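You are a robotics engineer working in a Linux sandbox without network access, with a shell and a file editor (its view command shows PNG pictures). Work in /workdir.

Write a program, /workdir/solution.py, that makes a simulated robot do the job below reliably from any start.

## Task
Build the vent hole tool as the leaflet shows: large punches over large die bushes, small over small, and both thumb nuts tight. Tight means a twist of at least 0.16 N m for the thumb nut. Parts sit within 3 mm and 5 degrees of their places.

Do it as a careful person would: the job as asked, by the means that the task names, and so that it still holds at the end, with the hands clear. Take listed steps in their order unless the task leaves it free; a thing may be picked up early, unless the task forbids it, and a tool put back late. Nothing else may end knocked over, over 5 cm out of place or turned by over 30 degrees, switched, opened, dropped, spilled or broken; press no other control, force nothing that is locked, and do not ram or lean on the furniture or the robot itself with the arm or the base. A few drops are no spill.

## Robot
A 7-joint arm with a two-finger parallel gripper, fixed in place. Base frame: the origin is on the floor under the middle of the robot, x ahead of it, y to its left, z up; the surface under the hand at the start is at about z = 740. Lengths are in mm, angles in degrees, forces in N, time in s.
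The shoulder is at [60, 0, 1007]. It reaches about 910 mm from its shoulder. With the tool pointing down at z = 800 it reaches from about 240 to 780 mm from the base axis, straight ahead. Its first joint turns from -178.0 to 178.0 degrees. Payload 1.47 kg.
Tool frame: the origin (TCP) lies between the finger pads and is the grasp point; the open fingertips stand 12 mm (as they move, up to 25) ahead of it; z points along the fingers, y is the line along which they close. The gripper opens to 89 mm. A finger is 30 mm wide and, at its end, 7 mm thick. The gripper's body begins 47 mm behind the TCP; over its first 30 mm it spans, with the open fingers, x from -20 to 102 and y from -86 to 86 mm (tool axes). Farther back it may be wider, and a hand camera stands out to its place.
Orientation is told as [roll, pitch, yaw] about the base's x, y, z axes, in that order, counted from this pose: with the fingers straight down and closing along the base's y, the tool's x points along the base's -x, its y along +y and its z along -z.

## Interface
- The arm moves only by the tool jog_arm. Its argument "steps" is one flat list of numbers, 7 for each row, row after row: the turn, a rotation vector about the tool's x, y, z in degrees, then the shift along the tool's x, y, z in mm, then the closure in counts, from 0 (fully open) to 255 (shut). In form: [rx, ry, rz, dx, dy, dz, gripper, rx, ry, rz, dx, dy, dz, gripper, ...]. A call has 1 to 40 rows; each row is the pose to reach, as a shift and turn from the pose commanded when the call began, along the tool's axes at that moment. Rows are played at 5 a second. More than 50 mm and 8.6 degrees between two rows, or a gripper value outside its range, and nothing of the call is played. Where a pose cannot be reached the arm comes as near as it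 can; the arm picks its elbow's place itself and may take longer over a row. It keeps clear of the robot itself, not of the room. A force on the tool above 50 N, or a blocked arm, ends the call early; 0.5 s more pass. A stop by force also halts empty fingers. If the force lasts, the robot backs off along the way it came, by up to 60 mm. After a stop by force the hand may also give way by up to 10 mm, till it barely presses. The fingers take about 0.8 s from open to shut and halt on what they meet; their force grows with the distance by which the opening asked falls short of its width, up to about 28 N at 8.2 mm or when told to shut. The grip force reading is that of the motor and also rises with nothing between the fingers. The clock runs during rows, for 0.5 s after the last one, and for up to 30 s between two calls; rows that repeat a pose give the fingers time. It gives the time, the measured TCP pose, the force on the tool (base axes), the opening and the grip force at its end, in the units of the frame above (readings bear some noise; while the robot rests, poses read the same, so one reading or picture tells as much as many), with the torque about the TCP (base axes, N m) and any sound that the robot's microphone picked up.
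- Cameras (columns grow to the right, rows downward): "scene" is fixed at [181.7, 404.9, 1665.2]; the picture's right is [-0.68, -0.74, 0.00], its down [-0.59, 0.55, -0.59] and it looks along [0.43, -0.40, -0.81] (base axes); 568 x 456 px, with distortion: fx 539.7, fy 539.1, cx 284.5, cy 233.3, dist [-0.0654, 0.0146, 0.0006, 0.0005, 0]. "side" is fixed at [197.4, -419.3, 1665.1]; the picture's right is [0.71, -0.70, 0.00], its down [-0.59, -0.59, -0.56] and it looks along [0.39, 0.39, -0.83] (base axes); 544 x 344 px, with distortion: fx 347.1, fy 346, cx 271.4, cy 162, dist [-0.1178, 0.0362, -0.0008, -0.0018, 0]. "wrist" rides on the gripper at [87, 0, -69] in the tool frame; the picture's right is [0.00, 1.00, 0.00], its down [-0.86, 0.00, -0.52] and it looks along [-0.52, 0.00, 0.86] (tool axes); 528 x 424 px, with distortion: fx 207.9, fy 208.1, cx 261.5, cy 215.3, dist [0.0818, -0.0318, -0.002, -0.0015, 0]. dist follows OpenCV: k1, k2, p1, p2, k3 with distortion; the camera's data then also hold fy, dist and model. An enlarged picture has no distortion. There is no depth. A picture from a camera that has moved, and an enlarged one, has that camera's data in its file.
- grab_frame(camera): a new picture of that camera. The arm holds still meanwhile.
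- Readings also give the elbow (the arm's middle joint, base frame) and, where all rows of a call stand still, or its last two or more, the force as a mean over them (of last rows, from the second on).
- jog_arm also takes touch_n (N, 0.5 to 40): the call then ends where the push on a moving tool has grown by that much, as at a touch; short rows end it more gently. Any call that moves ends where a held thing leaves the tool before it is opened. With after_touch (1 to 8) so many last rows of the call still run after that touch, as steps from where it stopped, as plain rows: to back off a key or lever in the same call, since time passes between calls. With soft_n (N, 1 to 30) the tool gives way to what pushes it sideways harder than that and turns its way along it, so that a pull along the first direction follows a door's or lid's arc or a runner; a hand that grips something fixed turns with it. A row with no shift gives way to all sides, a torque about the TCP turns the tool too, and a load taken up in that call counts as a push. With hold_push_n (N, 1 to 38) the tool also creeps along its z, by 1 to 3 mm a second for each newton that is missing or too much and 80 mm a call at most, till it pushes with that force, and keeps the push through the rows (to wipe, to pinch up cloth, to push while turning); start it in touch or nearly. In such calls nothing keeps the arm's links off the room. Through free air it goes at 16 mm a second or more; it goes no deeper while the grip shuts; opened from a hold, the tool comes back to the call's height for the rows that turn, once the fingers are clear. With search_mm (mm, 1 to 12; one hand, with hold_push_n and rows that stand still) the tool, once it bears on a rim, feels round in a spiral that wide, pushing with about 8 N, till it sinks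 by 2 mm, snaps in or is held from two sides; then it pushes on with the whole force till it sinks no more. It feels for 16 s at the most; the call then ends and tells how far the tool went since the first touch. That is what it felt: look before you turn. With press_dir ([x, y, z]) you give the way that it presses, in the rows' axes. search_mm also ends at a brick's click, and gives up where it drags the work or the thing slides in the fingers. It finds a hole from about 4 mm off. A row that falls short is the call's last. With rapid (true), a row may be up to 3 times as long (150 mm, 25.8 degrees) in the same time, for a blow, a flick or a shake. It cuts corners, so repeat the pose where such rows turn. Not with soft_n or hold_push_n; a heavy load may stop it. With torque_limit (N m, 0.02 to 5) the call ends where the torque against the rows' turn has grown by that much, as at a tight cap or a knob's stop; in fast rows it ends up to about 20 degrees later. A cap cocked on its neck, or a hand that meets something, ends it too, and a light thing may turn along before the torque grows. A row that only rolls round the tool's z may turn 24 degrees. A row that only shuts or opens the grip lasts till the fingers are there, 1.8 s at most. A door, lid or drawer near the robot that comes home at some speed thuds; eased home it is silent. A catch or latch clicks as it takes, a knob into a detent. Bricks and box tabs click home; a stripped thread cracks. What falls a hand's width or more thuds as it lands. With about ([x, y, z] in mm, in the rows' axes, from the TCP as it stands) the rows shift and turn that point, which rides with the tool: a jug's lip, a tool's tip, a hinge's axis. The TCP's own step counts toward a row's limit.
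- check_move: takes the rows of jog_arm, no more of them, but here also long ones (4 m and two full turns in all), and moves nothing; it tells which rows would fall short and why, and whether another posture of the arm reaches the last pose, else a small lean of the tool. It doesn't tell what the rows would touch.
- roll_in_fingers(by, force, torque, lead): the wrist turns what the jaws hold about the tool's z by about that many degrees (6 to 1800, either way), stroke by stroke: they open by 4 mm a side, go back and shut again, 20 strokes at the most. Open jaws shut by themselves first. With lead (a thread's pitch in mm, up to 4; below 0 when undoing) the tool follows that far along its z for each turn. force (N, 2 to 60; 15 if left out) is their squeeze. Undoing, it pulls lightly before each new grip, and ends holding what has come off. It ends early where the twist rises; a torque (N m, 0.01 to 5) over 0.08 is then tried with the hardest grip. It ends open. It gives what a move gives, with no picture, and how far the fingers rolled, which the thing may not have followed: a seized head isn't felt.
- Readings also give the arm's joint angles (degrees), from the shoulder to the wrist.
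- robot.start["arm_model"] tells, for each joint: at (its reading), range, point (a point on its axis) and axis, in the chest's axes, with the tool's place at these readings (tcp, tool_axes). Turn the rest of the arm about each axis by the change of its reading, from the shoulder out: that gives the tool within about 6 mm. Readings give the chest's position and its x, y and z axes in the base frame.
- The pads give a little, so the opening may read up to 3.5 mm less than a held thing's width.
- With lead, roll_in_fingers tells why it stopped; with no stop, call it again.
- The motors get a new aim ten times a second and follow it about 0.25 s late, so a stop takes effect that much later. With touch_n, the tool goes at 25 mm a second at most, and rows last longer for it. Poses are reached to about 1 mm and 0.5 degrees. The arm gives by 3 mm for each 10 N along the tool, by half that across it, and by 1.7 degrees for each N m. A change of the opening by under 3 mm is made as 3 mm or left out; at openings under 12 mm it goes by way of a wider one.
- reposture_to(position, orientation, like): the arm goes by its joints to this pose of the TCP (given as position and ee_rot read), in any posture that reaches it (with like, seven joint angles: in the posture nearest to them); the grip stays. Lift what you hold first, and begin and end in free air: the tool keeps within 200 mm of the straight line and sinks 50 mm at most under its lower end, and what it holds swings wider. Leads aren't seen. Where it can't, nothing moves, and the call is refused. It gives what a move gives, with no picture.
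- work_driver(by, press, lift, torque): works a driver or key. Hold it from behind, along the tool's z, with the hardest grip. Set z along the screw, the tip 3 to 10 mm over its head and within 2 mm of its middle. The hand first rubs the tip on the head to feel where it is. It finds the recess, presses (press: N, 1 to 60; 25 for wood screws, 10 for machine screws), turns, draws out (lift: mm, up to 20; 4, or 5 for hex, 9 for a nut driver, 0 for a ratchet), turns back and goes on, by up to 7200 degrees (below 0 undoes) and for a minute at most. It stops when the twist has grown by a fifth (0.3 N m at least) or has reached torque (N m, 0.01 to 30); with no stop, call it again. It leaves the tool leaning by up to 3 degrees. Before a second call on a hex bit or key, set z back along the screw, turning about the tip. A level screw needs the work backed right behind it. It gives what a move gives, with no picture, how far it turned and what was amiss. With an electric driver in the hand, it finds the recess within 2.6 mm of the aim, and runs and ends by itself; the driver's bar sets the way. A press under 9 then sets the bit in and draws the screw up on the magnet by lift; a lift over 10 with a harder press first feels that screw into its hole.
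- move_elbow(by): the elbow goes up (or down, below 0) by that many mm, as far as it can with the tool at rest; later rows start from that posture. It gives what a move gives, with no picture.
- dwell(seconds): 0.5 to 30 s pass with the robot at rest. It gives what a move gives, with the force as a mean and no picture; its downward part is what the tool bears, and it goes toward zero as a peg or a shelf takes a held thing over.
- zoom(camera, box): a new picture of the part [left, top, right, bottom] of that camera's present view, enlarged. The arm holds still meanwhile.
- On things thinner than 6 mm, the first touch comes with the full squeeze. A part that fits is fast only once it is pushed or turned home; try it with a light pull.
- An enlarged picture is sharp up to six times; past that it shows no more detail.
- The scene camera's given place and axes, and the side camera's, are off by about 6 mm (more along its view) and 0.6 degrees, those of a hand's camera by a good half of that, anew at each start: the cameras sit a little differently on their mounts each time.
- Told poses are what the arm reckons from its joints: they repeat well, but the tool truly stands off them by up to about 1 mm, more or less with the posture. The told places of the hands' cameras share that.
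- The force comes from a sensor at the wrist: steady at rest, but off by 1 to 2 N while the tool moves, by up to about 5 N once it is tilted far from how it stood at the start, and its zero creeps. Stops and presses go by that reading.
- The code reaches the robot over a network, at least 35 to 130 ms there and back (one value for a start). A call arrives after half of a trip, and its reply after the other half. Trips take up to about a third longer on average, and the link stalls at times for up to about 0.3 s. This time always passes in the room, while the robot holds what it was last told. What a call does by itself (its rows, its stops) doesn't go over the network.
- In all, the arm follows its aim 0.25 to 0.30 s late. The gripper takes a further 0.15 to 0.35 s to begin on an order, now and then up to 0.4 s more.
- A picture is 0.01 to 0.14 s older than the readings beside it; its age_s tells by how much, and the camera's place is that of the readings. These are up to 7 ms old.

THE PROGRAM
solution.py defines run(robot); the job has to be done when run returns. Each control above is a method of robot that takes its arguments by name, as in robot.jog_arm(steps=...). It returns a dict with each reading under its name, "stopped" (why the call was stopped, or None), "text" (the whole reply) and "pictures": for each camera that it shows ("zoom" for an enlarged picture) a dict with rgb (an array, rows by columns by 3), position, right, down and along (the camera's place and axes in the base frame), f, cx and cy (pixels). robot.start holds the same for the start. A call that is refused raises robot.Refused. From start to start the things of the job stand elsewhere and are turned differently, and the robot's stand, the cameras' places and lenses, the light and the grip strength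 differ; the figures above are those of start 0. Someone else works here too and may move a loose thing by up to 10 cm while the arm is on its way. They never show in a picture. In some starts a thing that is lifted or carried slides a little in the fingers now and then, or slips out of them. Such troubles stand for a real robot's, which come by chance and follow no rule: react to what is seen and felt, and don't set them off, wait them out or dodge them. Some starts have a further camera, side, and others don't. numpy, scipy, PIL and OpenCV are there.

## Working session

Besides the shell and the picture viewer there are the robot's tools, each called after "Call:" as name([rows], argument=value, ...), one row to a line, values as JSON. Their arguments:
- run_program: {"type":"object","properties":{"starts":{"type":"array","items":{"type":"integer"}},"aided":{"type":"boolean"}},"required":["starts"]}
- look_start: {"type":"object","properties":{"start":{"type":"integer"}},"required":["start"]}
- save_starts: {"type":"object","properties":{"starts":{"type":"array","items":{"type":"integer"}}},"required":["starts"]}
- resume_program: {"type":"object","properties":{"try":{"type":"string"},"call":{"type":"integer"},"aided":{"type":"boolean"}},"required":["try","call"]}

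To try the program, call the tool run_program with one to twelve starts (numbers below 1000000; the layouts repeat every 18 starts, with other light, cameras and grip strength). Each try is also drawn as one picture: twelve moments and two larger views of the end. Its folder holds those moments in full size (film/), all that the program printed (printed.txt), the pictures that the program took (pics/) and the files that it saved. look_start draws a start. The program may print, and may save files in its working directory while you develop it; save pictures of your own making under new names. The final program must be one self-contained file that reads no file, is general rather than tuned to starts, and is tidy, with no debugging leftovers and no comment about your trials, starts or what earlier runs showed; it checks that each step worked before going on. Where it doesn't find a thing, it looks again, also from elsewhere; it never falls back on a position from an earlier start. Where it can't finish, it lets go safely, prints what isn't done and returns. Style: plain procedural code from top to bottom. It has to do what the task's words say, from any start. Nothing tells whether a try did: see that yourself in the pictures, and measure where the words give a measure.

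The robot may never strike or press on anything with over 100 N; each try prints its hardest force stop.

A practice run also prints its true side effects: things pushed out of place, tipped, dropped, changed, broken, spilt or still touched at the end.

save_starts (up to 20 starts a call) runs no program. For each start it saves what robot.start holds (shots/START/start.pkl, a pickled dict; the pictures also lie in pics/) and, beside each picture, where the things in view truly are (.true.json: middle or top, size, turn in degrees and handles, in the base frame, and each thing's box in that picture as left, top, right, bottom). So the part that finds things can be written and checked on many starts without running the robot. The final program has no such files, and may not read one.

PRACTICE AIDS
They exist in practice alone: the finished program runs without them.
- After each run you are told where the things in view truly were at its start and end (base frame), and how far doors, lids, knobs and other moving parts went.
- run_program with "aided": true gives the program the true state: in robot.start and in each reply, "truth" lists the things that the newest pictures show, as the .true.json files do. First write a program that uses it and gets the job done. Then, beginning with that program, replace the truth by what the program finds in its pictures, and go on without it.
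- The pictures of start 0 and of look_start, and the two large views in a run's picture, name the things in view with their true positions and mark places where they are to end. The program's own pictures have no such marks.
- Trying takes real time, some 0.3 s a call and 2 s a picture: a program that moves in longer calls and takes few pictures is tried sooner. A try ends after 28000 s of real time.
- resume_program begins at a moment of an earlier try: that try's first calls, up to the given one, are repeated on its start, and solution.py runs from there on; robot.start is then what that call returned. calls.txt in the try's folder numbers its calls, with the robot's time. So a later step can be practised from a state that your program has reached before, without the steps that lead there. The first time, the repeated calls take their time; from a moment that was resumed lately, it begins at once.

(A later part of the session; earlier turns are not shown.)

View /workdir/runs/035_start93/film.png

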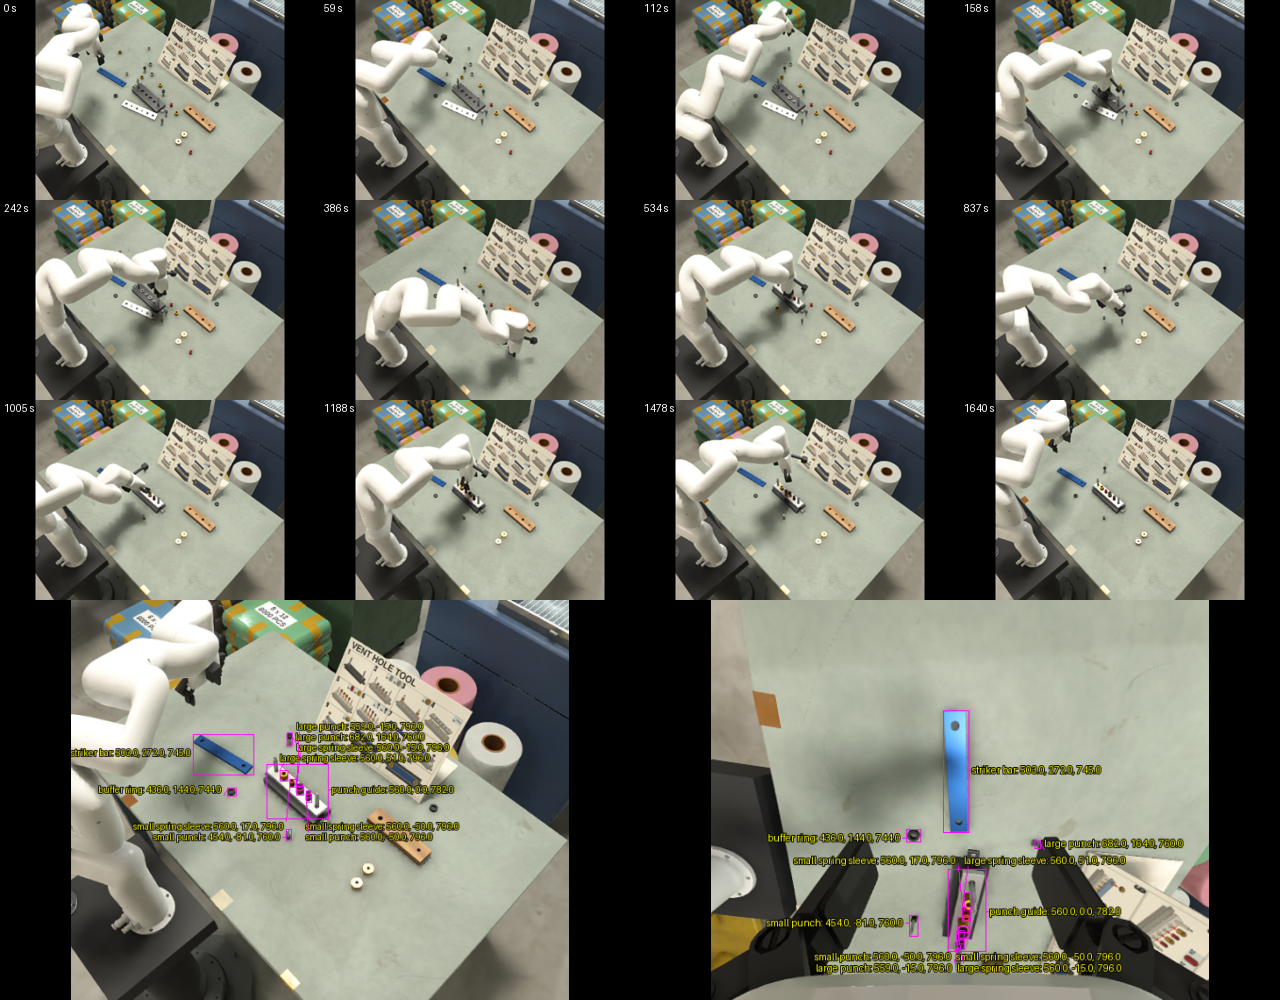

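View /workdir/runs/035_start87/film.png

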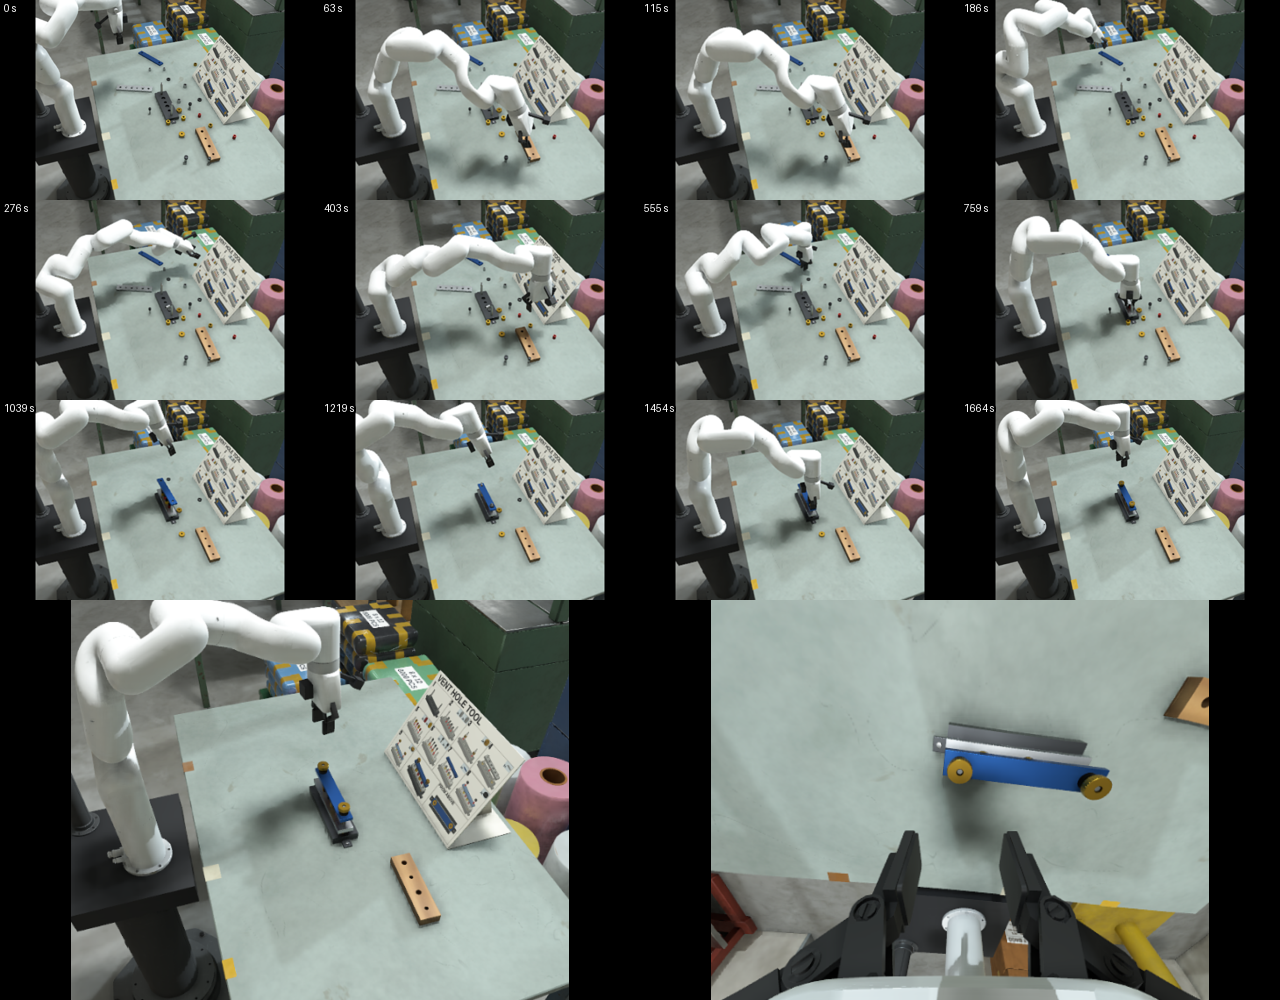

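```bash
cd /workdir; sed -n 1,8p runs/035_start93/dbg.txt | cut -c1-1200; sed -n '211,345p' runs/035_start93/dbg.txt | grep -v "oblong\|leaflet \[" | cut -c1-420
```

```text
  16.4 oblong base [(564, 0, 90, 0.57), (564, 0, 270, 0.38), (478, -27, 112, 0.12), (479, -25, 291, 0.1), (564, 67, 90, 0.27), (564, 64, 270, 0.2)]
  16.4 leaflet [(797, -53, 92, 0.61), (797, -53, 92, 0.65), (797, -53, 92, 0.61), (795, -54, 92, 0.61)] [0.6  0.59 0.57 0.54]
  39.8 base base 559.4,0.4,739.0 y90.0 s0.65 [ 2.15  2.89  4.35 -0.19 -0.31  0.19]
  39.8 oblong rack [(669, -289, 90, 0.89), (669, -289, 270, 0.57), (669, -246, 90, 0.33), (669, -243, 270, 0.54), (669, -333, 90, 0.36), (669, -335, 270, 0.53)]
  39.8 oblong punch guide [(471, -23, 109, 0.54), (471, -24, 289, 0.71), (493, -89, 109, 0.33), (492, -86, 289, 0.4), (449, 40, 109, 0.31), (449, 39, 289, 0.36)]
  39.8 oblong striker bar [(502, 272, 101, 0.89), (502, 272, 281, 0.89), (487, 271, 271, 0.33), (520, 278, 114, 0.26)]
  39.8 leaflet [(791, -47, 92, 0.87), (791, -47, 92, 0.87), (791, -47, 92, 0.87), (790, -47, 91, 0.82)] [0.8  0.77 0.69 0.6 ]
  39.8 stock ['base 559.4,0.4,740.0 y90.0 s0.65', 'rack 669.3,-289.2,740.0 y89.9 s0.89', 'leaflet 791.0,-47.1,740.0 y91.8 s0.87', 'punch guide 470.8,-23.8,740.0 y289.1 s0.71', 'striker bar 502.3,272.3,740.0 y281.0 s0.89', 'large spring sleeve 602.0,-182.1,740.0 y0.0 s0.93', 'brass spacer 633.9,140.1,740.0 y0.0 s0.93', 'large spring sleeve 670.3,18.1,740.0 y0.0 s0.92', 'small spring sleeve 619.9,-124.9,740.0 y0.0 s0.92', 'small spring sleeve 489.9,-389.8,740.0 y0.0 s0.92', 'thumb nut 537.8,-299.7,740.0 y0.0 s0.91', 'brass spacer 667.6,395.2,740.0 y0.0 s0.90', 'thumb nut 487.0,-307.1,740.0 y0.0 s0.88', 'large punch 641.2,-38.7,740.0 y0.0 s0.83', 'small punch 504.7,-169.5,740.0 y0.0 s0.82', 'buffer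 ring 814.4,-295.1,740.0 y0.0 s0.81', 'large die bush 691.5,112.5,740.0 y0.0 s0.80', 'small punch 557.8,-147.6,740.0 y0.0 s0.78', 'buffer ring 434.8,144.6,740.0 y0.0 s0.78', 'small die bush 583.3,219.9,740.0 y0.0 s0.68', 'large punch 681.0,164.9,740.0 y0.0 s0.67', 'large die bush 738.8,178.0,740.0 y0.0 s0.67', 'small die bush 826.1,286.4,740.0 y0.0 s0.61']
 617.2 STEP 11 small punch try 1 call 455
 620.0  look small punch 558.1,-147.7,740.0 y0.0 s0.82 -> small punch 557.3,-148.3,740.0 y0.0 s0.89 ['large punch 554.2,-148.5,740.0 y0.0 s0.34']
 623.5  grasp room 6.0 cost 0.1 turn -22 tilt 0 slide 0 z 32.5 True
 623.5  hover [ 0.78 -0.3   0.  ] yaw 0.0 s0.64
 627.9  taken gap 13.6 force 27.7 err [-0.36  0.12  0.67]
 627.9    in hand [0.27] s0.52
 636.0 INJECT small punch 18/27 [558.7 -50.2 931.3]
 636.0  FALL [558.7 -50.2 931.3]
 636.0 STEP 11 small punch try 2 call 467
 660.1  seated -45.0 [0.48 0.08 0.  ] s0.82
 661.1  seated -45.0 [-0.01  0.11  0.  ] s0.80
 662.1  seated -45.0 [-0.05  0.05  0.  ] s0.81
 663.0  seated -45.0 [ 0.16 -0.29  0.  ] s0.84
 663.0 seek small punch [' 538.7,651.1,740.0 y0.0 s0.37', ' 641.0,-212.5,740.0 y84.0 P84 s0.36', ' 207.5,308.0,740.0 y180.0 P84 s0.40', ' 207.5,351.5,740.0 y180.0 P84 s0.39']
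 676.6  look small die bush 538.7,651.1,740.0 y0.0 s0.37 -> small die bush 538.2,638.5,740.0 y0.0 s0.04 ['large punch 540.1,640.2,740.0 y0.0 s0.07']
 682.2  look small punch 641.0,-212.5,740.0 y84.0 P84 s0.36 -> small punch 641.0,-213.5,740.0 y88.0 P84 s0.27 []
 689.7  look small punch 207.5,308.0,740.0 y180.0 P84 s0.40 -> small punch 216.5,324.5,740.0 y264.0 P84 s0.35 ['small die bush 209.5,312.5,740.0 y0.0 P90 s0.38']
 693.9  look small punch 207.5,351.5,740.0 y180.0 P84 s0.39 -> large die bush 210.0,340.0,740.0 y0.0 P90 s0.41 ['small die bush 210.0,343.0,740.0 y0.0 P90 s0.39']
 700.0  look small punch 686.0,617.0,740.0 y12.0 P84 s0.37 -> small punch 698.0,627.0,740.0 y172.0 P84 s0.38 ['large punch 697.5,629.5,740.0 y180.0 P84 s0.34']
 714.3 anyhow 60 []
 743.4 anyhow 60 []
 743.4  upright [-72.5, 32.6, 80.3, 116.6, -29.5, 56.0, -46.4] [-72.5, 32.6, 80.3, 116.6, -29.5, 56.0, -46.4]
 771.8   came [-14.8, 18.6, -10.1, 118.2, 11.8, 10.6, -9.0]
 779.6 anyhow 60 []
 803.0  upright [-2.3, -8.7, 38.4, 150.1, 28.3, 4.6, -21.8] [-88.2, -25.0, 114.2, 112.7, 18.3, 53.9, 54.3]
 812.8   came [26.7, 11.8, 6.3, 112.8, -12.0, 52.8, 75.8]
 817.5 anyhow 60 []
 817.5 stock ['base 559.4,0.4,740.0 y90.0 s0.65', 'rack 669.1,-289.6,740.0 y89.9 s0.89', 'leaflet 791.0,-47.1,740.0 y91.8 s0.87', 'striker bar 502.8,271.5,740.0 y100.9 s0.92', 'thumb nut 537.7,-300.2,740.0 y0.0 s0.91', 'thumb nut 487.0,-307.6,740.0 y0.0 s0.89', 'buffer ring 814.0,-295.5,740.0 y0.0 s0.84', 'buffer ring 435.5,143.9,740.0 y0.0 s0.82', 'small punch 504.6,-169.7,740.0 y0.0 s0.75', 'large punch 641.1,-39.3
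 817.5 STEP 11 small punch try 3 call 542
 837.2  look small punch 504.6,-169.7,740.0 y0.0 s0.75 -> small punch 504.3,-169.4,740.0 y0.0 s0.94 ['large punch 501.2,-170.0,740.0 y0.0 s0.34']
 841.3  grasp room 6.0 cost 0.0 turn 0 tilt 0 slide 0 z 32.5 True
 841.3  hover [ 0.82 -0.16  0.  ] yaw 0.0 s0.66
 845.5  taken gap 13.6 force 28.1 err [-0.28  0.48  0.07]
 845.5    in hand [0.35] s0.56
 852.4  held [-0.05] s0.52 [-0.04  0.07] s0.52 gap 13.6 force 27.8
 854.2   lined up [-0.53  0.42  2.9 ] yaw -30 0.0 j3 15
 856.1   down 0 [ 1.13 -0.03 30.9 ] [0.9, -0.1, 0.4]
 857.8   down 1 [ 0.64  0.12 30.9 ] [0.9, 0.2, 0.5]
 861.5  held [0.06] s0.46 [-0.03 -2.6 ] s0.63 gap 13.6 force 28.3
 861.5  SLID [-0.03 -2.6 ]
 862.6  held [-0.02] s0.60 [0.01 0.17] s0.59 gap 13.6 force 27.7
 864.4   lined up [-0.44  0.08  2.68] yaw -30 0.0 j3 15
 870.0   down 0 [ 0.26  0.28 -0.12] [-0.7, 0.2, 4.0]
 874.2  seated None [0.07 0.16 0.  ] s0.89
 874.2 STEP 12 large punch try 1 call 569
 877.2  look large punch 641.1,-39.3,740.0 y0.0 s0.69 -> large punch 641.1,-39.0,740.0 y0.0 s0.91 ['small punch 643.0,-39.4,740.0 y0.0 s0.42']
 880.5  grasp room 6.0 cost 0.0 turn 0 tilt 0 slide 0 z 32.5 True
 880.5  hover [0.76 0.07 0.  ] yaw 0.0 s0.53
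 884.7  taken gap 17.6 force 27.6 err [-0.53  0.03 -0.19]
 884.7    in hand [0.32] s0.67
 889.2  held [-0.01] s0.78 [-0.33 -0.67] s0.80 gap 17.6 force 27.8
 891.0   lined up [-0.04 -0.12  3.1 ] yaw -142 0.0 j3 2
 896.9   down 0 [ 0.46 -0.02  0.2 ] [0.3, 0.0, 0.5]
 900.7  seated None [0.04 0.57 0.  ] s0.73
 900.7 STEP 13 small punch try 1 call 587
 906.0  look small die bush 538.7,651.1,740.0 y0.0 s0.37 -> small die bush 541.6,636.2,740.0 y0.0 s0.04 ['small punch 540.9,638.6,740.0 y0.0 s0.09']
 906.0 STEP 13 small punch try 2 call 590
 927.0  seated -45.0 [-0.17  1.09  0.  ] s0.82
 928.1  seated -45.0 [ 0.01 -0.12  0.  ] s0.83
 928.1 seek small punch [' 641.0,-368.5,740.0 y276.0 P84 s0.42', ' 800.0,161.0,740.0 y192.0 P84 s0.34', ' 707.0,638.0,740.0 y276.0 P84 s0.39', ' 641.0,-352.0,740.0 y84.0 P84 s0.35']
 940.6  look small punch 641.0,-368.5,740.0 y276.0 P84 s0.42 -> small punch 641.0,-367.0,740.0 y272.0 P84 s0.30 []
 946.4  look small punch 800.0,161.0,740.0 y192.0 P84 s0.34 -> small punch 803.0,160.0,740.0 y4.0 P84 s0.32 ['large die bush 796.0,153.5,740.0 y96.0 P90 s0.33']
 951.8  look small punch 707.0,638.0,740.0 y276.0 P84 s0.39 -> small punch 695.5,626.5,740.0 y172.0 P84 s0.35 ['large punch 695.5,629.0,740.0 y176.0 P84 s0.34']
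 960.0  look small punch 641.0,-352.0,740.0 y84.0 P84 s0.35 -> small punch 641.0,-368.5,740.0 y100.0 P84 s0.28 []
 968.6  look small punch 206.0,309.5,740.0 y180.0 P84 s0.37 -> small punch 217.0,324.5,740.0 y264.0 P84 s0.35 ['small die bush 210.0,312.0,740.0 y0.0 P90 s0.38']
 983.4 anyhow 60 []
1013.0 anyhow 60 []
1042.9 anyhow 60 []
1066.8  upright [-84.5, -29.5, 109.1, 112.3, 23.9, 55.2, 50.4] [-84.5, -29.5, 109.1, 112.3, 23.9, 55.2, 50.4]
1075.7   came [30.5, 11.7, 0.0, 112.9, 10.6, 52.6, -74.8]
1075.7 anyhow 60 []
1075.7 stock ['base 559.4,0.4,740.0 y90.0 s0.65', 'rack 669.2,-289.8,740.0 y89.9 s0.87', 'leaflet 791.0,-47.1,740.0 y91.8 s0.87', 'striker bar 502.3,272.1,740.0 y280.9 s0.91', 'thumb nut 537.9,-300.0,740.0 y0.0 s0.90', 'thumb nut 487.1,-307.4,740.0 y0.0 s0.89', 'buffer ring 434.8,144.4,740.0 y0.0 s0.81', 'buffer ring 814.0,-295.8,740.0 y0.0 s0.76', 'large punch 680.7,164.8,740.0 y0.0 s0.69']
1075.7 STEP 13 small punch try 3 call 656
1111.7  seated -45.0 [-0.44  0.96  0.  ] s0.82
1112.7  seated -45.0 [-0.07  0.45  0.  ] s0.82
1112.7 seek small punch [' 723.5,633.0,740.0 y0.0 s0.40', ' 485.0,378.5,740.0 y12.0 P84 s0.32', ' 206.0,309.5,740.0 y180.0 P84 s0.38', ' 641.0,-278.5,740.0 y276.0 P84 s0.32']
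1125.9  look buffer ring 723.5,633.0,740.0 y0.0 s0.40 -> buffer ring 723.1,643.7,740.0 y0.0 s0.18 ['small die bush 719.9,643.3,740.0 y0.0 s0.21']
1128.9  look small punch 485.0,378.5,740.0 y12.0 P84 s0.32 -> nothing
1133.6  look small punch 206.0,309.5,740.0 y180.0 P84 s0.38 -> small punch 216.0,325.0,740.0 y268.0 P84 s0.35 ['small die bush 209.5,312.5,740.0 y0.0 P90 s0.39']
1141.4  look small punch 641.0,-278.5,740.0 y276.0 P84 s0.32 -> nothing
1145.8  look small punch 812.0,-257.5,740.0 y156.0 P84 s0.35 -> small punch 817.0,-254.5,740.0 y176.0 P84 s0.37 ['large punch 816.0,-253.0,740.0 y0.0 P84 s0.37']
1154.1  upright [-113.4, -34.6, 99.2, 116.0, 31.8, 57.1, 44.8] [-113.4, -34.6, 99.2, 116.0, 31.8, 57.1, 44.8]
1163.0   came [-3.5, 8.5, -3.5, 117.2, 11.7, 51.6, -75.8]
1163.0 anyhow 60 []
1192.8 anyhow 60 []
1222.3 anyhow 60 []
1242.1  upright [-39.1, -23.3, 76.7, 144.9, 68.7, 17.4, -51.2] [-39.1, -23.3, 76.7, 144.9, 68.7, 17.4, -51.2]
1249.9   came [27.5, 11.7, 5.4, 113.0, -11.9, 52.7, 75.7]
1254.8 anyhow 60 []
1254.8 stock ['base 559.4,0.4,740.0 y90.0 s0.65', 'rack 669.1,-289.6,740.0 y89.9 s0.87', 'leaflet 791.0,-47.1,740.0 y91.8 s0.87', 'striker bar 502.3,271.8,740.0 y280.9 s0.91', 'thumb nut 537.6,-300.6,740.0 y0.0 s0.91', 'thumb nut 486.9,-307.8,740.0 y0.0 s0.86', 'buffer ring 434.9,144.1,740.0 y0.0 s0.83', 'buffer ring 814.0,-296.1,740.0 y0.0 s0.81', 'large punch 680.9,164.4,740.0 y0.0 s0.66', 'buffer ring 723.5,633.0,
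1254.8 STEP 13 small punch try 4 call 724
1289.7  seated -45.0 [-0.2   1.03  0.  ] s0.81
1290.7  seated -45.0 [-0.03  0.1   0.  ] s0.84
1290.7 seek small punch [' 206.0,353.0,740.0 y180.0 P84 s0.40', ' 207.5,308.0,740.0 y180.0 P84 s0.37', ' 200.0,-346.0,740.0 y180.0 P84 s0.39', ' 222.5,342.5,740.0 y96.0 P84 s0.35']
1303.5  look small punch 206.0,353.0,740.0 y180.0 P84 s0.40 -> large die bush 209.5,340.5,740.0 y0.0 P90 s0.41 ['small die bush 209.5,343.5,740.0 y0.0 P90 s0.39']
1307.4  look small punch 207.5,308.0,740.0 y180.0 P84 s0.37 -> small punch 216.5,324.5,740.0 y264.0 P84 s0.35 ['small die bush 209.5,312.0,740.0 y0.0 P90 s0.38']
1315.5  look small punch 200.0,-346.0,740.0 y180.0 P84 s0.39 -> nothing
1323.6  look small punch 222.5,342.5,740.0 y96.0 P84 s0.35 -> small punch 216.5,330.5,740.0 y92.0 P84 s0.37 ['small die bush 210.5,342.5,740.0 y0.0 P90 s0.41']
1330.0  look small punch 626.0,716.0,740.0 y96.0 P84 s0.34 -> nothing
1345.2 anyhow 60 []
1368.8  upright [-106.4, -39.1, 96.3, 115.6, 36.6, 59.8, 41.6] [-106.4, -39.1, 96.3, 115.6, 36.6, 59.8, 41.6]
1378.0   came [1.8, 8.2, -2.9, 117.5, 11.3, 51.6, -75.5]
1378.0 anyhow 60 []
1407.9 anyhow 60 []
1434.7 anyhow 60 []
1434.7 stock ['base 559.4,0.4,740.0 y90.0 s0.65', 'rack 669.1,-289.2,740.0 y89.9 s0.88', 'leaflet 791.0,-47.1,740.0 y91.8 s0.87', 'striker bar 502.1,272.2,740.0 y280.9 s0.90', 'thumb nut 486.7,-307.2,740.0 y0.0 s0.91', 'thumb nut 537.6,-299.6,740.0 y0.0 s0.91', 'buffer ring 814.1,-295.2,740.0 y0.0 s0.85', 'buffer ring 434.7,144.6,740.0 y0.0 s0.81', 'large punch 680.7,164.5,740.0 y0.0 s0.66']
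1434.7 STEP 13 small punch try 5 call 789
1453.1  look large punch 680.7,164.5,740.0 y0.0 s0.66 -> large punch 680.9,164.5,740.0 y0.0 s0.93 ['small punch 682.8,164.1,740.0 y0.0 s0.40']
1453.1 STEP 13 small punch try 6 call 791
1456.5  upright [-30.2, -6.3, 88.2, 107.8, 8.9, 51.5, -6.0] [-30.2, -6.3, 88.2, 107.8, 8.9, 51.5, -6.0]
1462.9   came [48.4, 0.1, -5.5, 107.8, 0.3, 51.3, -0.4]
1477.6  seated -45.0 [-0.28  0.74  0.  ] s0.81
1478.5  seated -45.0 [ 0.1  -0.48  0.  ] s0.83
1478.5 seek small punch [' 522.5,165.5,740.0 y192.0 P84 s0.35', ' 698.0,-367.0,740.0 y264.0 P84 s0.34', ' 206.0,309.5,740.0 y180.0 P84 s0.36', ' 707.0,641.0,740.0 y264.0 P84 s0.35']
1490.6  look small punch 522.5,165.5,740.0 y192.0 P84 s0.35 -> nothing
1497.1  look small punch 698.0,-367.0,740.0 y264.0 P84 s0.34 -> nothing
1506.2  look small punch 206.0,309.5,740.0 y180.0 P84 s0.36 -> small punch 217.0,324.5,740.0 y264.0 P84 s0.35 ['small die bush 210.0,312.5,740.0 y0.0 P90 s0.38']
1512.2  look small punch 707.0,641.0,740.0 y264.0 P84 s0.35 -> small punch 695.5,627.0,740.0 y172.0 P84 s0.37 ['small punch 711.5,626.5,740.0 y172.0 P84 s0.35']
1518.1  look small punch 206.0,353.0,740.0 y180.0 P84 s0.35 -> large die bush 209.5,340.0,740.0 y0.0 P90 s0.41 ['small die bush 210.0,343.0,740.0 y0.0 P90 s0.39']
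1532.9 anyhow 60 []
1562.5 anyhow 60 []
1591.7 anyhow 60 []
1614.3  upright [-84.3, -29.8, 108.6, 112.2, 24.6, 55.6, 50.1] [-84.3, -29.8, 108.6, 112.2, 24.6, 55.6, 50.1]
1623.1   came [30.6, 11.8, -0.1, 112.9, 10.7, 52.5, -74.9]
1623.1 anyhow 60 []
```

```bash
cd /workdir; cat src/40_find.py
```

```text
# ---------------------------------------------------------------- finding the things

def region_about(p, half, cell):
    return np.array([p[0] - half, p[1] - half]), (int(2 * half / cell),) * 2, cell


def whole_table(cell):
    return np.array([200.0, -700.0]), (int(780 / cell), int(1560 / cell)), cell


def cells_of(region, z):
    corner, shape, cell = region
    return np.dstack(np.meshgrid(*(corner[k] + cell * np.arange(shape[k]) for k in (0, 1)), z, indexing="ij"))


def colour_seen(views, points):
    """Redness, yellowness and brightness of a patch, relative to the table's colour; glare is discounted."""
    tints = []
    for view in views:
        uv = project(view, points)
        seen = sample(open_area(view), uv) > 0.99
        if seen.mean() > 0.5:
            if "table" not in view:
                pixels = smooth(view)[::6, ::6][open_area(view)[::6, ::6] > 0]
                plain = pixels[np.ptp(pixels, axis=1) < 0.35 * pixels.max(1)]
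                view["table"] = np.median(plain if len(plain) > 50 else pixels, axis=0) + 4.0
            r, g, b = (np.median(sample(smooth(view), uv[seen]), axis=0) + 4.0) / view["table"]
            tints.append((np.log(r / g), np.log(g / b), g))
    return (*max(tints, key=lambda tint: np.hypot(*tint[:2]))[:2], min(tint[2] for tint in tints)) if tints else None


def table_hue(views, base):
    points = spot(base) + ring(0.0, 170.0, 0.0)[0]
    pixels = []
    for view in views:
        uv = project(view, points)
        pixels.append(sample(smooth(view), uv)[sample(open_area(view), uv) > 0.99])
    return np.median(hue_of(np.vstack(pixels)), axis=0)


def colour_of(views, thing):
    """A thing's colour. None if it isn't in sight, or if it is too pale for a rubber ring that stands on edge."""
    (origin, axes), side_up = pose_of(thing), 30.0 < thing["pitch"] < 150.0
    if thing["kind"] not in ROUND:
        y, z = OBLONG[thing["kind"]]["w"] / 2 - 4.5, OBLONG[thing["kind"]]["h"] * (axes[2, 2] > 0)
        points = segment((-70, y, z), (70, y, z), 5.0)[0]
    elif side_up:
        r, low, high = ROUND[thing["kind"]]["r"], neck_of(thing["kind"]) + 1, ROUND[thing["kind"]]["h"] - 1
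        points = np.vstack([segment((-0.8 * r, y, low), (-0.8 * r, y, high), 1.0)[0] for y in (-0.5 * r, 0.0, 0.5 * r)])
    else:
        shape = ROUND[thing["kind"]]
        points = ring(0.0, (shape["r"] + shape["bore"]) / 2, shape["h"])[0]
    tint = colour_seen(views, origin + points @ axes.T)
    thing["tint"] = tint  #DBG
    if tint is None or thing["kind"] == "buffer ring" and side_up and tint[2] > 0.55:
        return None
    redness, yellowness, _ = tint
    if yellowness < -0.2 and redness < -0.15:
        return "blue"
    if redness > 0.3 and redness > 1.3 * yellowness:
        return "red"
    return "yellow" if yellowness > 0.25 else "grey"


def find_oblong(views, kind, region, others=()):
    """The best place of the base, the rack or a bar in a region, or None."""
    corner, _, cell = region
    field = plane_mean(views, TABLE + OBLONG[kind]["h"], region, edge_field)
    points, tangents = oblong_face(kind)
    guesses = []
    for yaw in np.arange(0.0, 180.0, 3.0):
        score = plane_match(field, points @ yawed(yaw).T, tangents @ yawed(yaw).T, cell)
        for i, j, value in peaks(score, 3, int(40 / cell)):
            guesses.append((value, *(corner + cell * np.array([i, j])), yaw))
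    found = []
    for _, x, y, yaw in sorted(guesses, reverse=True):
        p = np.array([x, y, TABLE + 5])
        is_new = all(np.hypot(x - thing["x"], y - thing["y"]) > 12 for thing in found)
        if len(found) < 6 and is_new and distance_from(others, p) > 10:
            shown = views_of(views, p + 70 * heading(yaw)) + views_of(views, p - 70 * heading(yaw))
            shown = [view for view in views if any(view is other for other in shown)]
            found += [refine(shown, new_thing(kind, x, y, yaw + turn), (5.0, 2.5, 1.2)) for turn in (0, 180)]
    if kind.startswith("striker bar"):
        found = [thing for thing in found if colour_of(views, thing) == "blue"]
    best = max(found, key=lambda thing: thing["support"], default=None)
    dbg("oblong", kind, [(round(t["x"]), round(t["y"]), round(t["yaw"]), round(float(t["support"]), 2)) for t in found])  #DBG
    return best if best and best["support"] > (0.25 if kind == "base" else 0.4) else None


def find_leaflet(views, others):
    """The leaflet, found by its long lower edge and then slid along that to where its sides fit; or None."""
    corner, _, cell = region = whole_table(3.0)
    field = plane_mean(views, TABLE + 2.0, region, edge_field)
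    points, tangents = segment((-LEAFLET_WIDTH / 2, 0, 0), (LEAFLET_WIDTH / 2, 0, 0), 3.0)
    guesses = []
    for yaw in np.arange(30.0, 170.0, 1.0):
        score = plane_match(field, points @ yawed(yaw).T, tangents @ yawed(yaw).T, cell)
        score[:int((600 - corner[0]) / cell)] = 0
        guesses += [(value, *(corner + cell * np.array([i, j])), yaw) for i, j, value in peaks(score, 3, 3)]
    points, tangents = leaflet_outline()
    tried = []
    for _, x, y, yaw in sorted(guesses, reverse=True)[:40]:
        origins = np.array([x, y, TABLE]) + np.outer(np.arange(-120.0, 121.0, 1.5), heading(yaw))
        placed, along = origins[:, None] + points @ yawed(yaw).T, tangents @ yawed(yaw).T
        match, seen = np.sum([edge_match(view, *project_edges(view, placed, along)) for view in views], axis=0)
        score = (match / np.maximum(seen, 1.0)).mean(1)
        tried.append((score.max(), *origins[score.argmax(), :2], yaw))
    tried.sort(reverse=True)
    found = [refine(views, new_thing("leaflet", x, y, yaw), (3.0, 1.5)) for _, x, y, yaw in tried[:4]]
    dbg("leaflet", [(round(t["x"]), round(t["y"]), round(t["yaw"]), round(float(t["support"]), 2)) for t in found], np.array(sorted(tried, reverse=True)[:4])[:, 0])  #DBG
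    found = [thing for thing in found if thing["support"] > 0.3 and distance_from(others, spot(thing)) > 20]
    return max(found, key=lambda thing: thing["support"], default=None)


def hidden_by(things, view, p):
    sight = camera_of(view)[0] - p
    return distance_from(things, p + np.outer(np.arange(4.0, 300.0, 3.0), sight / np.linalg.norm(sight))).min() < 0


def top_circles(kind):
    part = ROUND[kind]
    return joined([ring(0.0, part["r"] - 0.3, 0.0, 60)] + ([ring(0.0, part["bore"], 0.0, 40)] if part["bore"] else []))


def find_standing(views, others):
    """The round parts that stand on the table clear of the other things, the surest first."""
    corner, _, cell = region = whole_table(1.0)
    fields = {h: plane_mean(views, TABLE + h, region, edge_field) for h in {part["h"] for part in ROUND.values()}}
    fitted = []
    for kind, part in ROUND.items():
        for i, j, value in peaks(plane_match(fields[part["h"]], *top_circles(kind), cell), 40, 8):
            thing = new_thing(kind, *(corner + cell * np.array([i, j])))
            if (value > 0.22 and 200 < radius(spot(thing)) < 920
                    and distance_from(others, spot(thing) + 2 * UP) > 0.7 * part.get("shank", part["r"])):
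                shown = [view for view in views_of(views, top_of(thing)) if not hidden_by(others, view, top_of(thing))]
                if shown and colour_of(shown, thing) == part["colour"]:
                    fitted.append(refine(shown, thing, (1.2, 0.6)))
    found = []
    for thing in sorted(fitted, key=lambda thing: -thing["support"]):
        shown = views_of(views, top_of(thing))
        taken = [other for other in found if np.hypot(thing["x"] - other["x"], thing["y"] - other["y"]) < 15
                 or np.mean([apart_in(view, thing, other) < 7 for view in shown] or [1]) > 0.4]
        if thing["support"] > 0.36 and not taken:
            found.append(thing)
        for other in taken or [thing]:
            other["kinds"].setdefault(thing["kind"], thing["support"])
    return found


def outline_from_above(thing, lines=()):
    """A part's edges, and any further lines on it, as they show from high above its middle."""
    origin, axes = pose_of(thing)
    points, tangents = joined([outline_of(thing["kind"])((1e4 * UP - origin) @ axes), *lines])
    tangents = (tangents @ axes.T)[:, :2]
    return origin + points @ axes.T, tangents / np.linalg.norm(tangents, axis=1, keepdims=True)


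def has_room(thing, others):
    """Whether a part could be there: it rests on something, isn't inside another part, and its top stands clear."""
    kind, (origin, axes) = thing["kind"], pose_of(thing)
    if kind in BARS:
        core = middle_of(thing) + np.outer(np.arange(-70.0, 71.0, 5.0), axes[:, 0])
        return thing["z"] > TABLE - 3.0 and np.mean(distance_from(others, core) < 2.0) < 0.25
    rims = origin + np.vstack([ring(0.0, ROUND[kind]["r"], z)[0] for z in (neck_of(kind), ROUND[kind]["h"])]) @ axes.T
    bearers = [other for other in others if other["kind"] != "leaflet"]
    borne = thing["z"] > TABLE and distance_from(bearers, np.vstack([rims, origin])).min() < 8.0
    rests = borne or abs(thing["z"] - TABLE) < 3.0
    return (rests and distance_from([other for other in others if other["kind"] in ROUND], rims.mean(0)) > 2.5
            and distance_from(others, rims[rims[:, 2] > rims[:, 2].max() - 3.0]).mean() > 2.5)


def attitudes_of(kind):
    """The ways, a little apart, in which a fallen part may lean."""
    if kind in BARS:
        return [new_thing(kind, 0.0, 0.0, yaw, pitch) for pitch in (0.0, -25.0, 25.0) for yaw in range(0, 360, 3)]
    return [new_thing(kind, 0.0, 0.0, yaw, pitch) for pitch in np.arange(0.0, 181.0 if neck_of(kind) else 91.0, 18.0)
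            for yaw in np.linspace(0.0, 360.0, 1 + int(ROUND[kind]["h"] * np.sin(np.radians(pitch))), endpoint=False)]


def find_anyhow(views, kind, centre, others):
    """The likeliest places near a point of a part that may rest at any height and lean any way.

    The first picture looks straight down and gives the guesses; the others bear them out.
    """
    _, shape, cell = region = region_about(centre, 135.0, 2.0 if kind in BARS else 1.0)
    attitudes, guesses = attitudes_of(kind), []
    patterns = [outline_from_above(attitude) for attitude in attitudes]
    for z in TABLE + (np.arange(10.0, 125.0, 14.0) if kind in BARS else np.array([10.0, 32.0, 55.0, 80.0, 105.0])):
        cells, field = cells_of(region, z), plane_mean(views[:1], z, region, edge_field)
        best, which = np.zeros(shape), np.zeros(shape, int)
        for k, pattern in enumerate(patterns):
            score = plane_match(field, *pattern, cell)
            which[score > best], best = k, np.maximum(best, score)
        possible = (z < TABLE + 20.0) | (kind in BARS) | (distance_from(others, cells - 12.0 * UP) < 20.0)
        for i, j, _ in peaks(best * possible, 4 if kind in BARS else 12, 6):
            sight = Rotation.align_vectors([camera_of(views[0])[0] - cells[i, j]], [UP])[0].as_matrix()
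            axes = pose_of(attitudes[which[i, j]])[1]
            guesses.append(part_about(kind, cells[i, j], sight @ axes if kind in ROUND else axes))
    fitted = [refine_freely(views, refine_freely(views, guess, (9.0, 2.0)), (2.0, 1.2, 0.7))
              for guess in guesses if colour_of(views[:1], guess) == SHAPES[kind]["colour"]]
    if kind in BARS:
        fitted.sort(key=lambda bar: -bar["support"] * has_room(bar, others))
        fitted = [settle(views, bar) for bar in fitted[:4]]
    found = []
    for thing in sorted(fitted, key=lambda thing: -thing["support"]):
        if thing["support"] > 0.35 and has_room(thing, others + found):
            found.append(thing)
    dbg("anyhow", len(guesses), [brief(t) for t in found[:4]])  #DBG
    world["dbg"] = sorted(fitted, key=lambda thing: -thing["support"])  #DBG
    return found


def lying_pattern(kind, yaw, cell):
    """A lying part from above: its edges, with lines along its shaded side, and a filter for the area it covers."""
    shape, neck = ROUND[kind], neck_of(kind)
    r, low, high = (shape["shank"], 0.0, neck) if kind.endswith("punch") else (shape["r"], neck, shape["h"])
    lines = [segment((-r, side * r, low + 2), (-r, side * r, high - 2), 1.5) for side in (-0.5, -0.2, 0.2, 0.5)]
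    steps = cell * np.arange(-int(27 / cell), int(27 / cell) + 1)
    along, across, _ = (np.dstack(np.meshgrid(steps, steps, 0.0, indexing="ij")) @ yawed(yaw)).transpose(2, 0, 1)
    half_width = np.where(along + shape["h"] / 2 < neck, shape.get("shank", 0.0), shape["r"])
    outside = np.maximum(np.abs(across) - half_width, np.abs(along) - shape["h"] / 2)
    area, rim = np.clip(-outside, 0.0, 3.0), np.clip(2.5 - np.abs(outside - 2.5), 0.0, 1.0)
    return (*outline_from_above(new_thing(kind, 0.0, 0.0, yaw, lying_pitch(kind)), lines),
            np.float32(area / area.sum() - rim / rim.sum()))


def find_lying(views, kind, region, others, count):
    """The likeliest places in a region of a part that lies on its side on the table."""
    _, shape, cell = region
    cells, z = cells_of(region, TABLE + 3.0), TABLE + ROUND[kind]["r"]
    field, cover = plane_mean(views, z, region, edge_field), plane_mean(views, z, region, off_table)[..., 0]
    best, best_yaw = np.zeros(shape), np.zeros(shape)
    for yaw in np.arange(0.0, 360.0 if neck_of(kind) else 180.0, 4.0 if cell < 1.0 else 12.0):
        points, tangents, area = lying_pattern(kind, yaw, cell)
        score = 0.5 * plane_match(field, points, tangents, cell) + 0.5 * cv2.filter2D(cover, -1, area)
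        best_yaw[score > best], best = yaw, np.maximum(best, score)
    found = [dict(new_thing(kind, *cells[i, j, :2], best_yaw[i, j], lying_pitch(kind)), support=value)
             for i, j, value in peaks(best * (distance_from(others, cells) > 3.0), count, int(15 / cell))]
    return [thing for thing in found if thing["support"] > 0.25 and 250.0 < radius(spot(thing)) < 920.0
            and colour_of(views, thing) == ROUND[kind]["colour"]]


def apart_in(view, thing, other):
    """How far (mm) the top of one part lies from the axis of another, as a picture shows them."""
    line = project(view, spot(other) + np.outer(np.linspace(0, height_of(other), 6), UP))
    scale = view["f"] / np.linalg.norm(camera_of(view)[0] - top_of(thing))
    return np.linalg.norm(line - project(view, top_of(thing)), axis=1).min() / scale
```

```bash
cd /workdir; cat src/35_models.py | sed -n 1,200p; cat dev/t22.py; cat dev/wrap.py; cat dev/lv.py; cat dev/t6.py
```

```text
# ---------------------------------------------------------------- outlines of the things

def ring(x, r, z, count=None):
    angle = np.linspace(0, 2 * np.pi, count or int(16 + 3 * r), endpoint=False)
    c, s = np.cos(angle), np.sin(angle)
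    return np.c_[x + r * c, r * s, np.full(len(c), z)], np.c_[-s, c, 0 * c]


def segment(a, b, spacing=2.0):
    a, b = np.array(a, float), np.array(b, float)
    length = np.linalg.norm(b - a)
    count = max(int(length / spacing), 2)
    return a + np.outer((np.arange(count) + 0.5) / count, b - a), np.tile((b - a) / length, (count, 1))


def flanks(x, r, low, high, eye, spacing=2.0):
    """The two contour lines of an upright cylinder."""
    toward = np.arctan2(eye[1], eye[0] - x)
    spread = np.arccos(min(r / max(np.hypot(eye[0] - x, eye[1]), 1e-6), 1.0))
    feet = [(x + r * np.cos(a), r * np.sin(a)) for a in (toward - spread, toward + spread)]
    return [segment((*foot, low), (*foot, high), spacing) for foot in feet]


def joined(pieces):
    return np.vstack([p for p, _ in pieces]), np.vstack([t for _, t in pieces])


def cylinder_outline(r, low, high, chamfers, eye, bore, inner_edges):
    """What shows of a chamfered cylinder: its contour and, with inner_edges, the near rim of the end in view."""
    sight = eye - [0, 0, (low + high) / 2]
    side_on = np.hypot(*sight[:2]) / np.linalg.norm(sight)
    pieces = []
    if side_on * (high - low) > 2.5 and np.hypot(*sight[:2]) > 2 * r:
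        pieces += flanks(0.0, r, low + chamfers[0], high - chamfers[1], eye, 1.5 / side_on)
    for z, outward, chamfer in ((low, -1.0, chamfers[0]), (high, 1.0, chamfers[1])):
        points, tangents = ring(0.0, r, z - outward * chamfer)
        near = ((eye - points)[:, :2] * points[:, :2]).sum(1) / r > 0.12 * np.linalg.norm(sight)
        if outward * (eye[2] - z) <= 0:
            pieces.append((points[near], tangents[near]))
            continue
        shown = ~near | (inner_edges and chamfer != 0.5 and side_on < 0.95)
        pieces.append((points[shown], tangents[shown]))
        if inner_edges and chamfer and side_on < 0.95:
            pieces.append((ring(0.0, r - chamfer, z, len(points))[0][near], tangents[near]))
        if bore and side_on < 0.95:
            pieces.append(ring(0.0, bore, z, 48))
    points, tangents = joined(pieces)
    across_sight = np.abs(tangents @ sight) < 0.88 * np.linalg.norm(sight)
    return points[across_sight | (tangents[:, 2] != 0)], tangents[across_sight | (tangents[:, 2] != 0)]


def round_outline(kind, eye):
    """What shows of a round part from a point in its own frame; a head hides some of its shank."""
    shape = ROUND[kind]
    r, h, bore, chamfer = shape["r"], shape["h"], shape["bore"], shape["chamfer"]
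    if "shank" not in shape:
        return cylinder_outline(r, 0.0, h, (chamfer, chamfer), eye, bore, True)
    neck = h - shape["head"]
    points, tangents = cylinder_outline(shape["shank"], 0.0, neck, (shape["point"], 0.0), eye, bore, bore > 0)
    shown = points[:, 2] < neck
    if eye[2] > neck:
        crossing = points + (eye - points) * ((neck - points[:, 2]) / (eye[2] - points[:, 2]))[:, None]
        shown &= np.hypot(crossing[:, 0], crossing[:, 1]) > r + 0.5
    return joined([(points[shown], tangents[shown]),
                   cylinder_outline(r, neck, h, (0.3, chamfer), eye, bore * (eye[2] > neck), bore > 0)])


@lru_cache(maxsize=None)
def oblong_face(kind, top=True):
    """The edges of an oblong thing's top or underside; the guide's counterbores are in its top only."""
    shape = OBLONG[kind]
    x, y, z = shape["l"] / 2, shape["w"] / 2, shape["h"] * top
    corners = [(-x, -y, z), (x, -y, z), (x, y, z), (-x, y, z)]
    sides = [segment(corners[k - 1], corners[k], 4.0 if k % 2 else 1.5) for k in range(4)]
    holes = [hole for hole in shape["holes"] if top or hole not in POCKETS]
    return joined(sides + [ring(at, r, z - depth * top) for at, r, depth in holes])


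def base_outline(eye):
    pieces = [oblong_face("base")]
    for x in (-POST, POST):
        pieces += flanks(x, 5.95, 40.0, POST_SHOULDER - 2, eye, 3.0) + [ring(x, 3.0, POST_TIP)]
        pieces += flanks(x, 3.95, POST_SHOULDER + 3, POST_TIP - 2, eye)
    return joined(pieces)


@lru_cache(maxsize=None)
def leaflet_outline():
    """The sheet's lower edge and sides, and the upright lines that frame its lowest drawings."""
    def on_sheet(x, s):
        return x, -s * np.sin(LEAFLET_LEAN), 2.0 + s * np.cos(LEAFLET_LEAN)
    half = LEAFLET_WIDTH / 2
    return joined([segment(on_sheet(-half, 0), on_sheet(half, 0), 8.0)]
                  + [segment(on_sheet(x, 3), on_sheet(x, 90), 3.0) for x in (-half, half)])


def outline_of(kind):
    if kind in ROUND:
        return lambda eye: round_outline(kind, eye)
    if kind == "base":
        return base_outline
    return lambda eye: leaflet_outline() if kind == "leaflet" else oblong_face(kind, bool(eye[2] > 0))


def yawed(yaw):
    return np.column_stack([heading(yaw), heading(yaw + 90), UP])


def neck_of(kind):
    """The height at which a part's widest piece begins."""
    return SHAPES[kind]["h"] - SHAPES[kind].get("head", SHAPES[kind]["h"])


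def lying_pitch(kind):
    """How far from upright a part is when it lies on its side; a punch rests on its head and its point."""
    if kind.endswith("punch"):
        return np.degrees(np.arctan2(neck_of(kind), ROUND[kind]["r"] - ROUND[kind]["shank"]))
    return 90.0


def middle_height(kind, pitch):
    """How far the middle of a part is above its lowest point."""
    shape = SHAPES[kind]
    r, h = shape["r"] if kind in ROUND else shape["l"] / 2, shape["h"]
    rims = ((0.0, shape.get("shank", r)), (neck_of(kind), r), (h, r))
    return max(size * abs(np.sin(np.radians(pitch))) + (h / 2 - at) * np.cos(np.radians(pitch)) for at, size in rims)


def new_thing(kind, x, y, yaw=0.0, pitch=0.0, z=TABLE, roll=0.0):
    """A thing whose middle is over (x, y) and whose lowest point is at z. Its top leans toward yaw by pitch."""
    return {"kind": kind, "x": float(x), "y": float(y), "z": z, "yaw": float(yaw), "pitch": float(pitch), "roll": roll,
            "support": 0.0, "kinds": {}}


def part_about(kind, middle, axes):
    """The part with this middle and these axes. Close to a natural rest, it is taken to be in it."""
    if axes[2, 2] < 0 and not neck_of(kind) and kind != "punch guide":
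        axes = axes * [1.0, -1.0, -1.0]
    across = axes[:, 1] if kind in BARS else np.cross(UP, axes[:, 2])
    yaw, roll = np.degrees([np.arctan2(-across[0], across[1]), np.arcsin(across[2]) * np.sign(axes[2, 2])])
    pitch = np.degrees(np.arctan2(axes[:, 2] @ heading(yaw), axes[2, 2]))
    rests = [rest for rest in (0.0, lying_pitch(kind), 180.0)
             if np.hypot(wrap(pitch - rest), 0.3 * roll) < (1.5 if kind in BARS else 7.0)]
    pitch, roll = (rests[0], 0.0) if rests else (pitch, roll)
    z = middle[2] - middle_height(kind, pitch)
    return new_thing(kind, *middle[:2], yaw, pitch, TABLE if rests and abs(z - TABLE) < 2.5 else z, roll)


def pose_of(thing):
    """Origin (middle of the foot) and axes of a thing."""
    if thing["pitch"] == 0.0:
        return spot(thing), yawed(thing["yaw"])
    axes = yawed(thing["yaw"]) @ turned_by([0.0, thing["pitch"], 0.0]) @ turned_by([thing["roll"], 0.0, 0.0])
    return middle_of(thing) - SHAPES[thing["kind"]]["h"] / 2 * axes[:, 2], axes


def spot(thing):
    return np.array([thing["x"], thing["y"], thing["z"]])


def middle_of(thing):
    return spot(thing) + middle_height(thing["kind"], thing["pitch"]) * UP


def height_of(thing):
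    return middle_height(thing["kind"], thing["pitch"]) + middle_height(thing["kind"], 180.0 - thing["pitch"])


def width_of(kind):
    return 2 * ROUND[kind]["r"] if kind in ROUND else OBLONG[kind]["w"]


def top_of(thing):
    return spot(thing) + height_of(thing) * UP


def is_lying(thing):
    return 0.0 < thing["pitch"] < 180.0


def stands_on_end(thing):
    return thing["kind"] in BARS and thing["pitch"] == 90.0


def is_stray(thing):
    """Whether a loose part rests on or against something else, not plainly on the table."""
    return thing["z"] != TABLE


def sizes_of(thing):
    """The kinds that a thing may be, the widest first: pictures don't tell the size of a lying steel part for sure."""
    kind = thing["kind"]
    if is_lying(thing) and not is_stray(thing) and kind.endswith(("bush", "punch")):
        return [kind.replace("small", "large"), kind.replace("large", "small")]
    return [kind]


def outline_in_place(thing):
from t17 import *
import resource
def state_at(run,t):
    for f in sorted(glob.glob(f'../runs/{run}/state*.pkl')):
        a,w=pickle.load(open(f,'rb'))
        if a['reply']['time']>=t-0.01: break
    arm.update(a); world.update(w)
    for th in all_things()+world['seats']+[world['leaflet'] or {}]: th.setdefault('roll',0.0); th.setdefault('pitch',0.0)
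if __name__=='__main__':
  ims=[];lab=[]
  for run in sys.argv[1:]:
    L=[l for l in load(run) if l['tag'] and l['tag'].startswith('near ')]
    for k in range(0,len(L),3):
        V=L[k:k+3]; kind=V[0]['tag'][5:]; state_at(run,V[2]['time'])
        t=time.time(); print(run,V[0]['time'],kind); f=find_anyhow(V,kind,world['falls'][-1],all_things()); print('      %.1fs'%(time.time()-t),[brief(x)[11:] for x in world['dbg'][:5]])
        ims+=overlay(V,f[:1],1.0); lab+=[run[4:]+kind]*3
  sheet(ims,'/workdir/pics/a.png',6,0.6,lab); print(resource.getrusage(resource.RUSAGE_SELF).ru_maxrss//1000)
RESUME = None
class Counted:
    def __init__(self, robot, count=0):
        self.robot, self.count, self.start, self.Refused = robot, count, robot.start, robot.Refused
    def __getattr__(self, name):
        def call(**k):
            self.count += 1
            return getattr(self.robot, name)(**k)
        return call
_run = run
def run(robot):
    robot = Counted(robot)
    try:
        if RESUME:
            path = RESUME
            if path == "auto":
                import glob
                def off(f):
                    r = pickle.load(open(f, "rb"))[0]["reply"]
                    return np.abs(np.array(r["position"]) - robot.start["position"]).sum() + 0.01 * abs(r["time"] - robot.start["time"])
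                path = min(open("/workdir/dev/resume.txt").read().split(), key=off); print(path, off(path))
            a, w = pickle.load(open(path, "rb")); arm.update(a); world.update({"misses": [], "in_vain": 0, **w}); take_reply(robot.start)
            if "resumed" in globals(): resumed(robot)
            else: print("undone", build(robot))
        else:
            _run(robot)
    except Exception:
        dbg(traceback.format_exc()); print("EXC", traceback.format_exc()[-300:])
    import resource; print("mem", resource.getrusage(resource.RUSAGE_SELF).ru_maxrss // 1000, "built", len(world["built"]), "surveys", world["surveys"], "t", arm["reply"]["time"])
import sys,pickle,numpy as np,cv2
from show import sheet
def load(run):
    f=open(f'/workdir/runs/{run}/log.pkl','rb'); L=[]
    while True:
        try: o=pickle.load(f)
        except Exception: break
        L+=o if isinstance(o,list) else [o]
    for l in L:
        if l['rgb'].ndim<3: l['rgb']=cv2.imdecode(l['rgb'],1)
    return L
def bright(im,g=0.7): return (255*(im/255)**g).astype(np.uint8)
def at(L,t): return min(L,key=lambda l:abs(l['time']-t))
if __name__=='__main__':
    # lv.py run:t1,t2 run:t ... [cols] [scale]
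    ims=[];lab=[];o=[]
    for a in sys.argv[1:]:
        if ':' not in a: o.append(float(a)); continue
        r,ts=a.split(':');L=load(r)
        for t in ts.split(','):
            l=at(L,float(t));ims.append(bright(l['rgb']));lab.append('%s %.0f %s'%(r[4:],l['time'],l['tag']))
    sheet(ims,'/workdir/pics/a.png',int(o[0]) if o else 4,o[1] if len(o)>1 else 0.75,lab)
import sol,sys; from sol import *
from lv import load
sol.dbg=lambda *a:print(*a)
run,step,t0,t1=sys.argv[1],int(sys.argv[2]),float(sys.argv[3]),float(sys.argv[4])
a,w=pickle.load(open(f'../runs/{run}/state%02d.pkl'%step,'rb')); arm.update(a); world.update(w)
V=[v for v in load(run) if t0<v['time']<t1 and v['tag']=='survey']; print(len(V))
t=time.time(); sol.dbg=lambda *a:None; take_stock(V); print(time.time()-t)
for x in world['loose']: print(brief(x),{k:round(float(v),2) for k,v in x['kinds'].items()})
```

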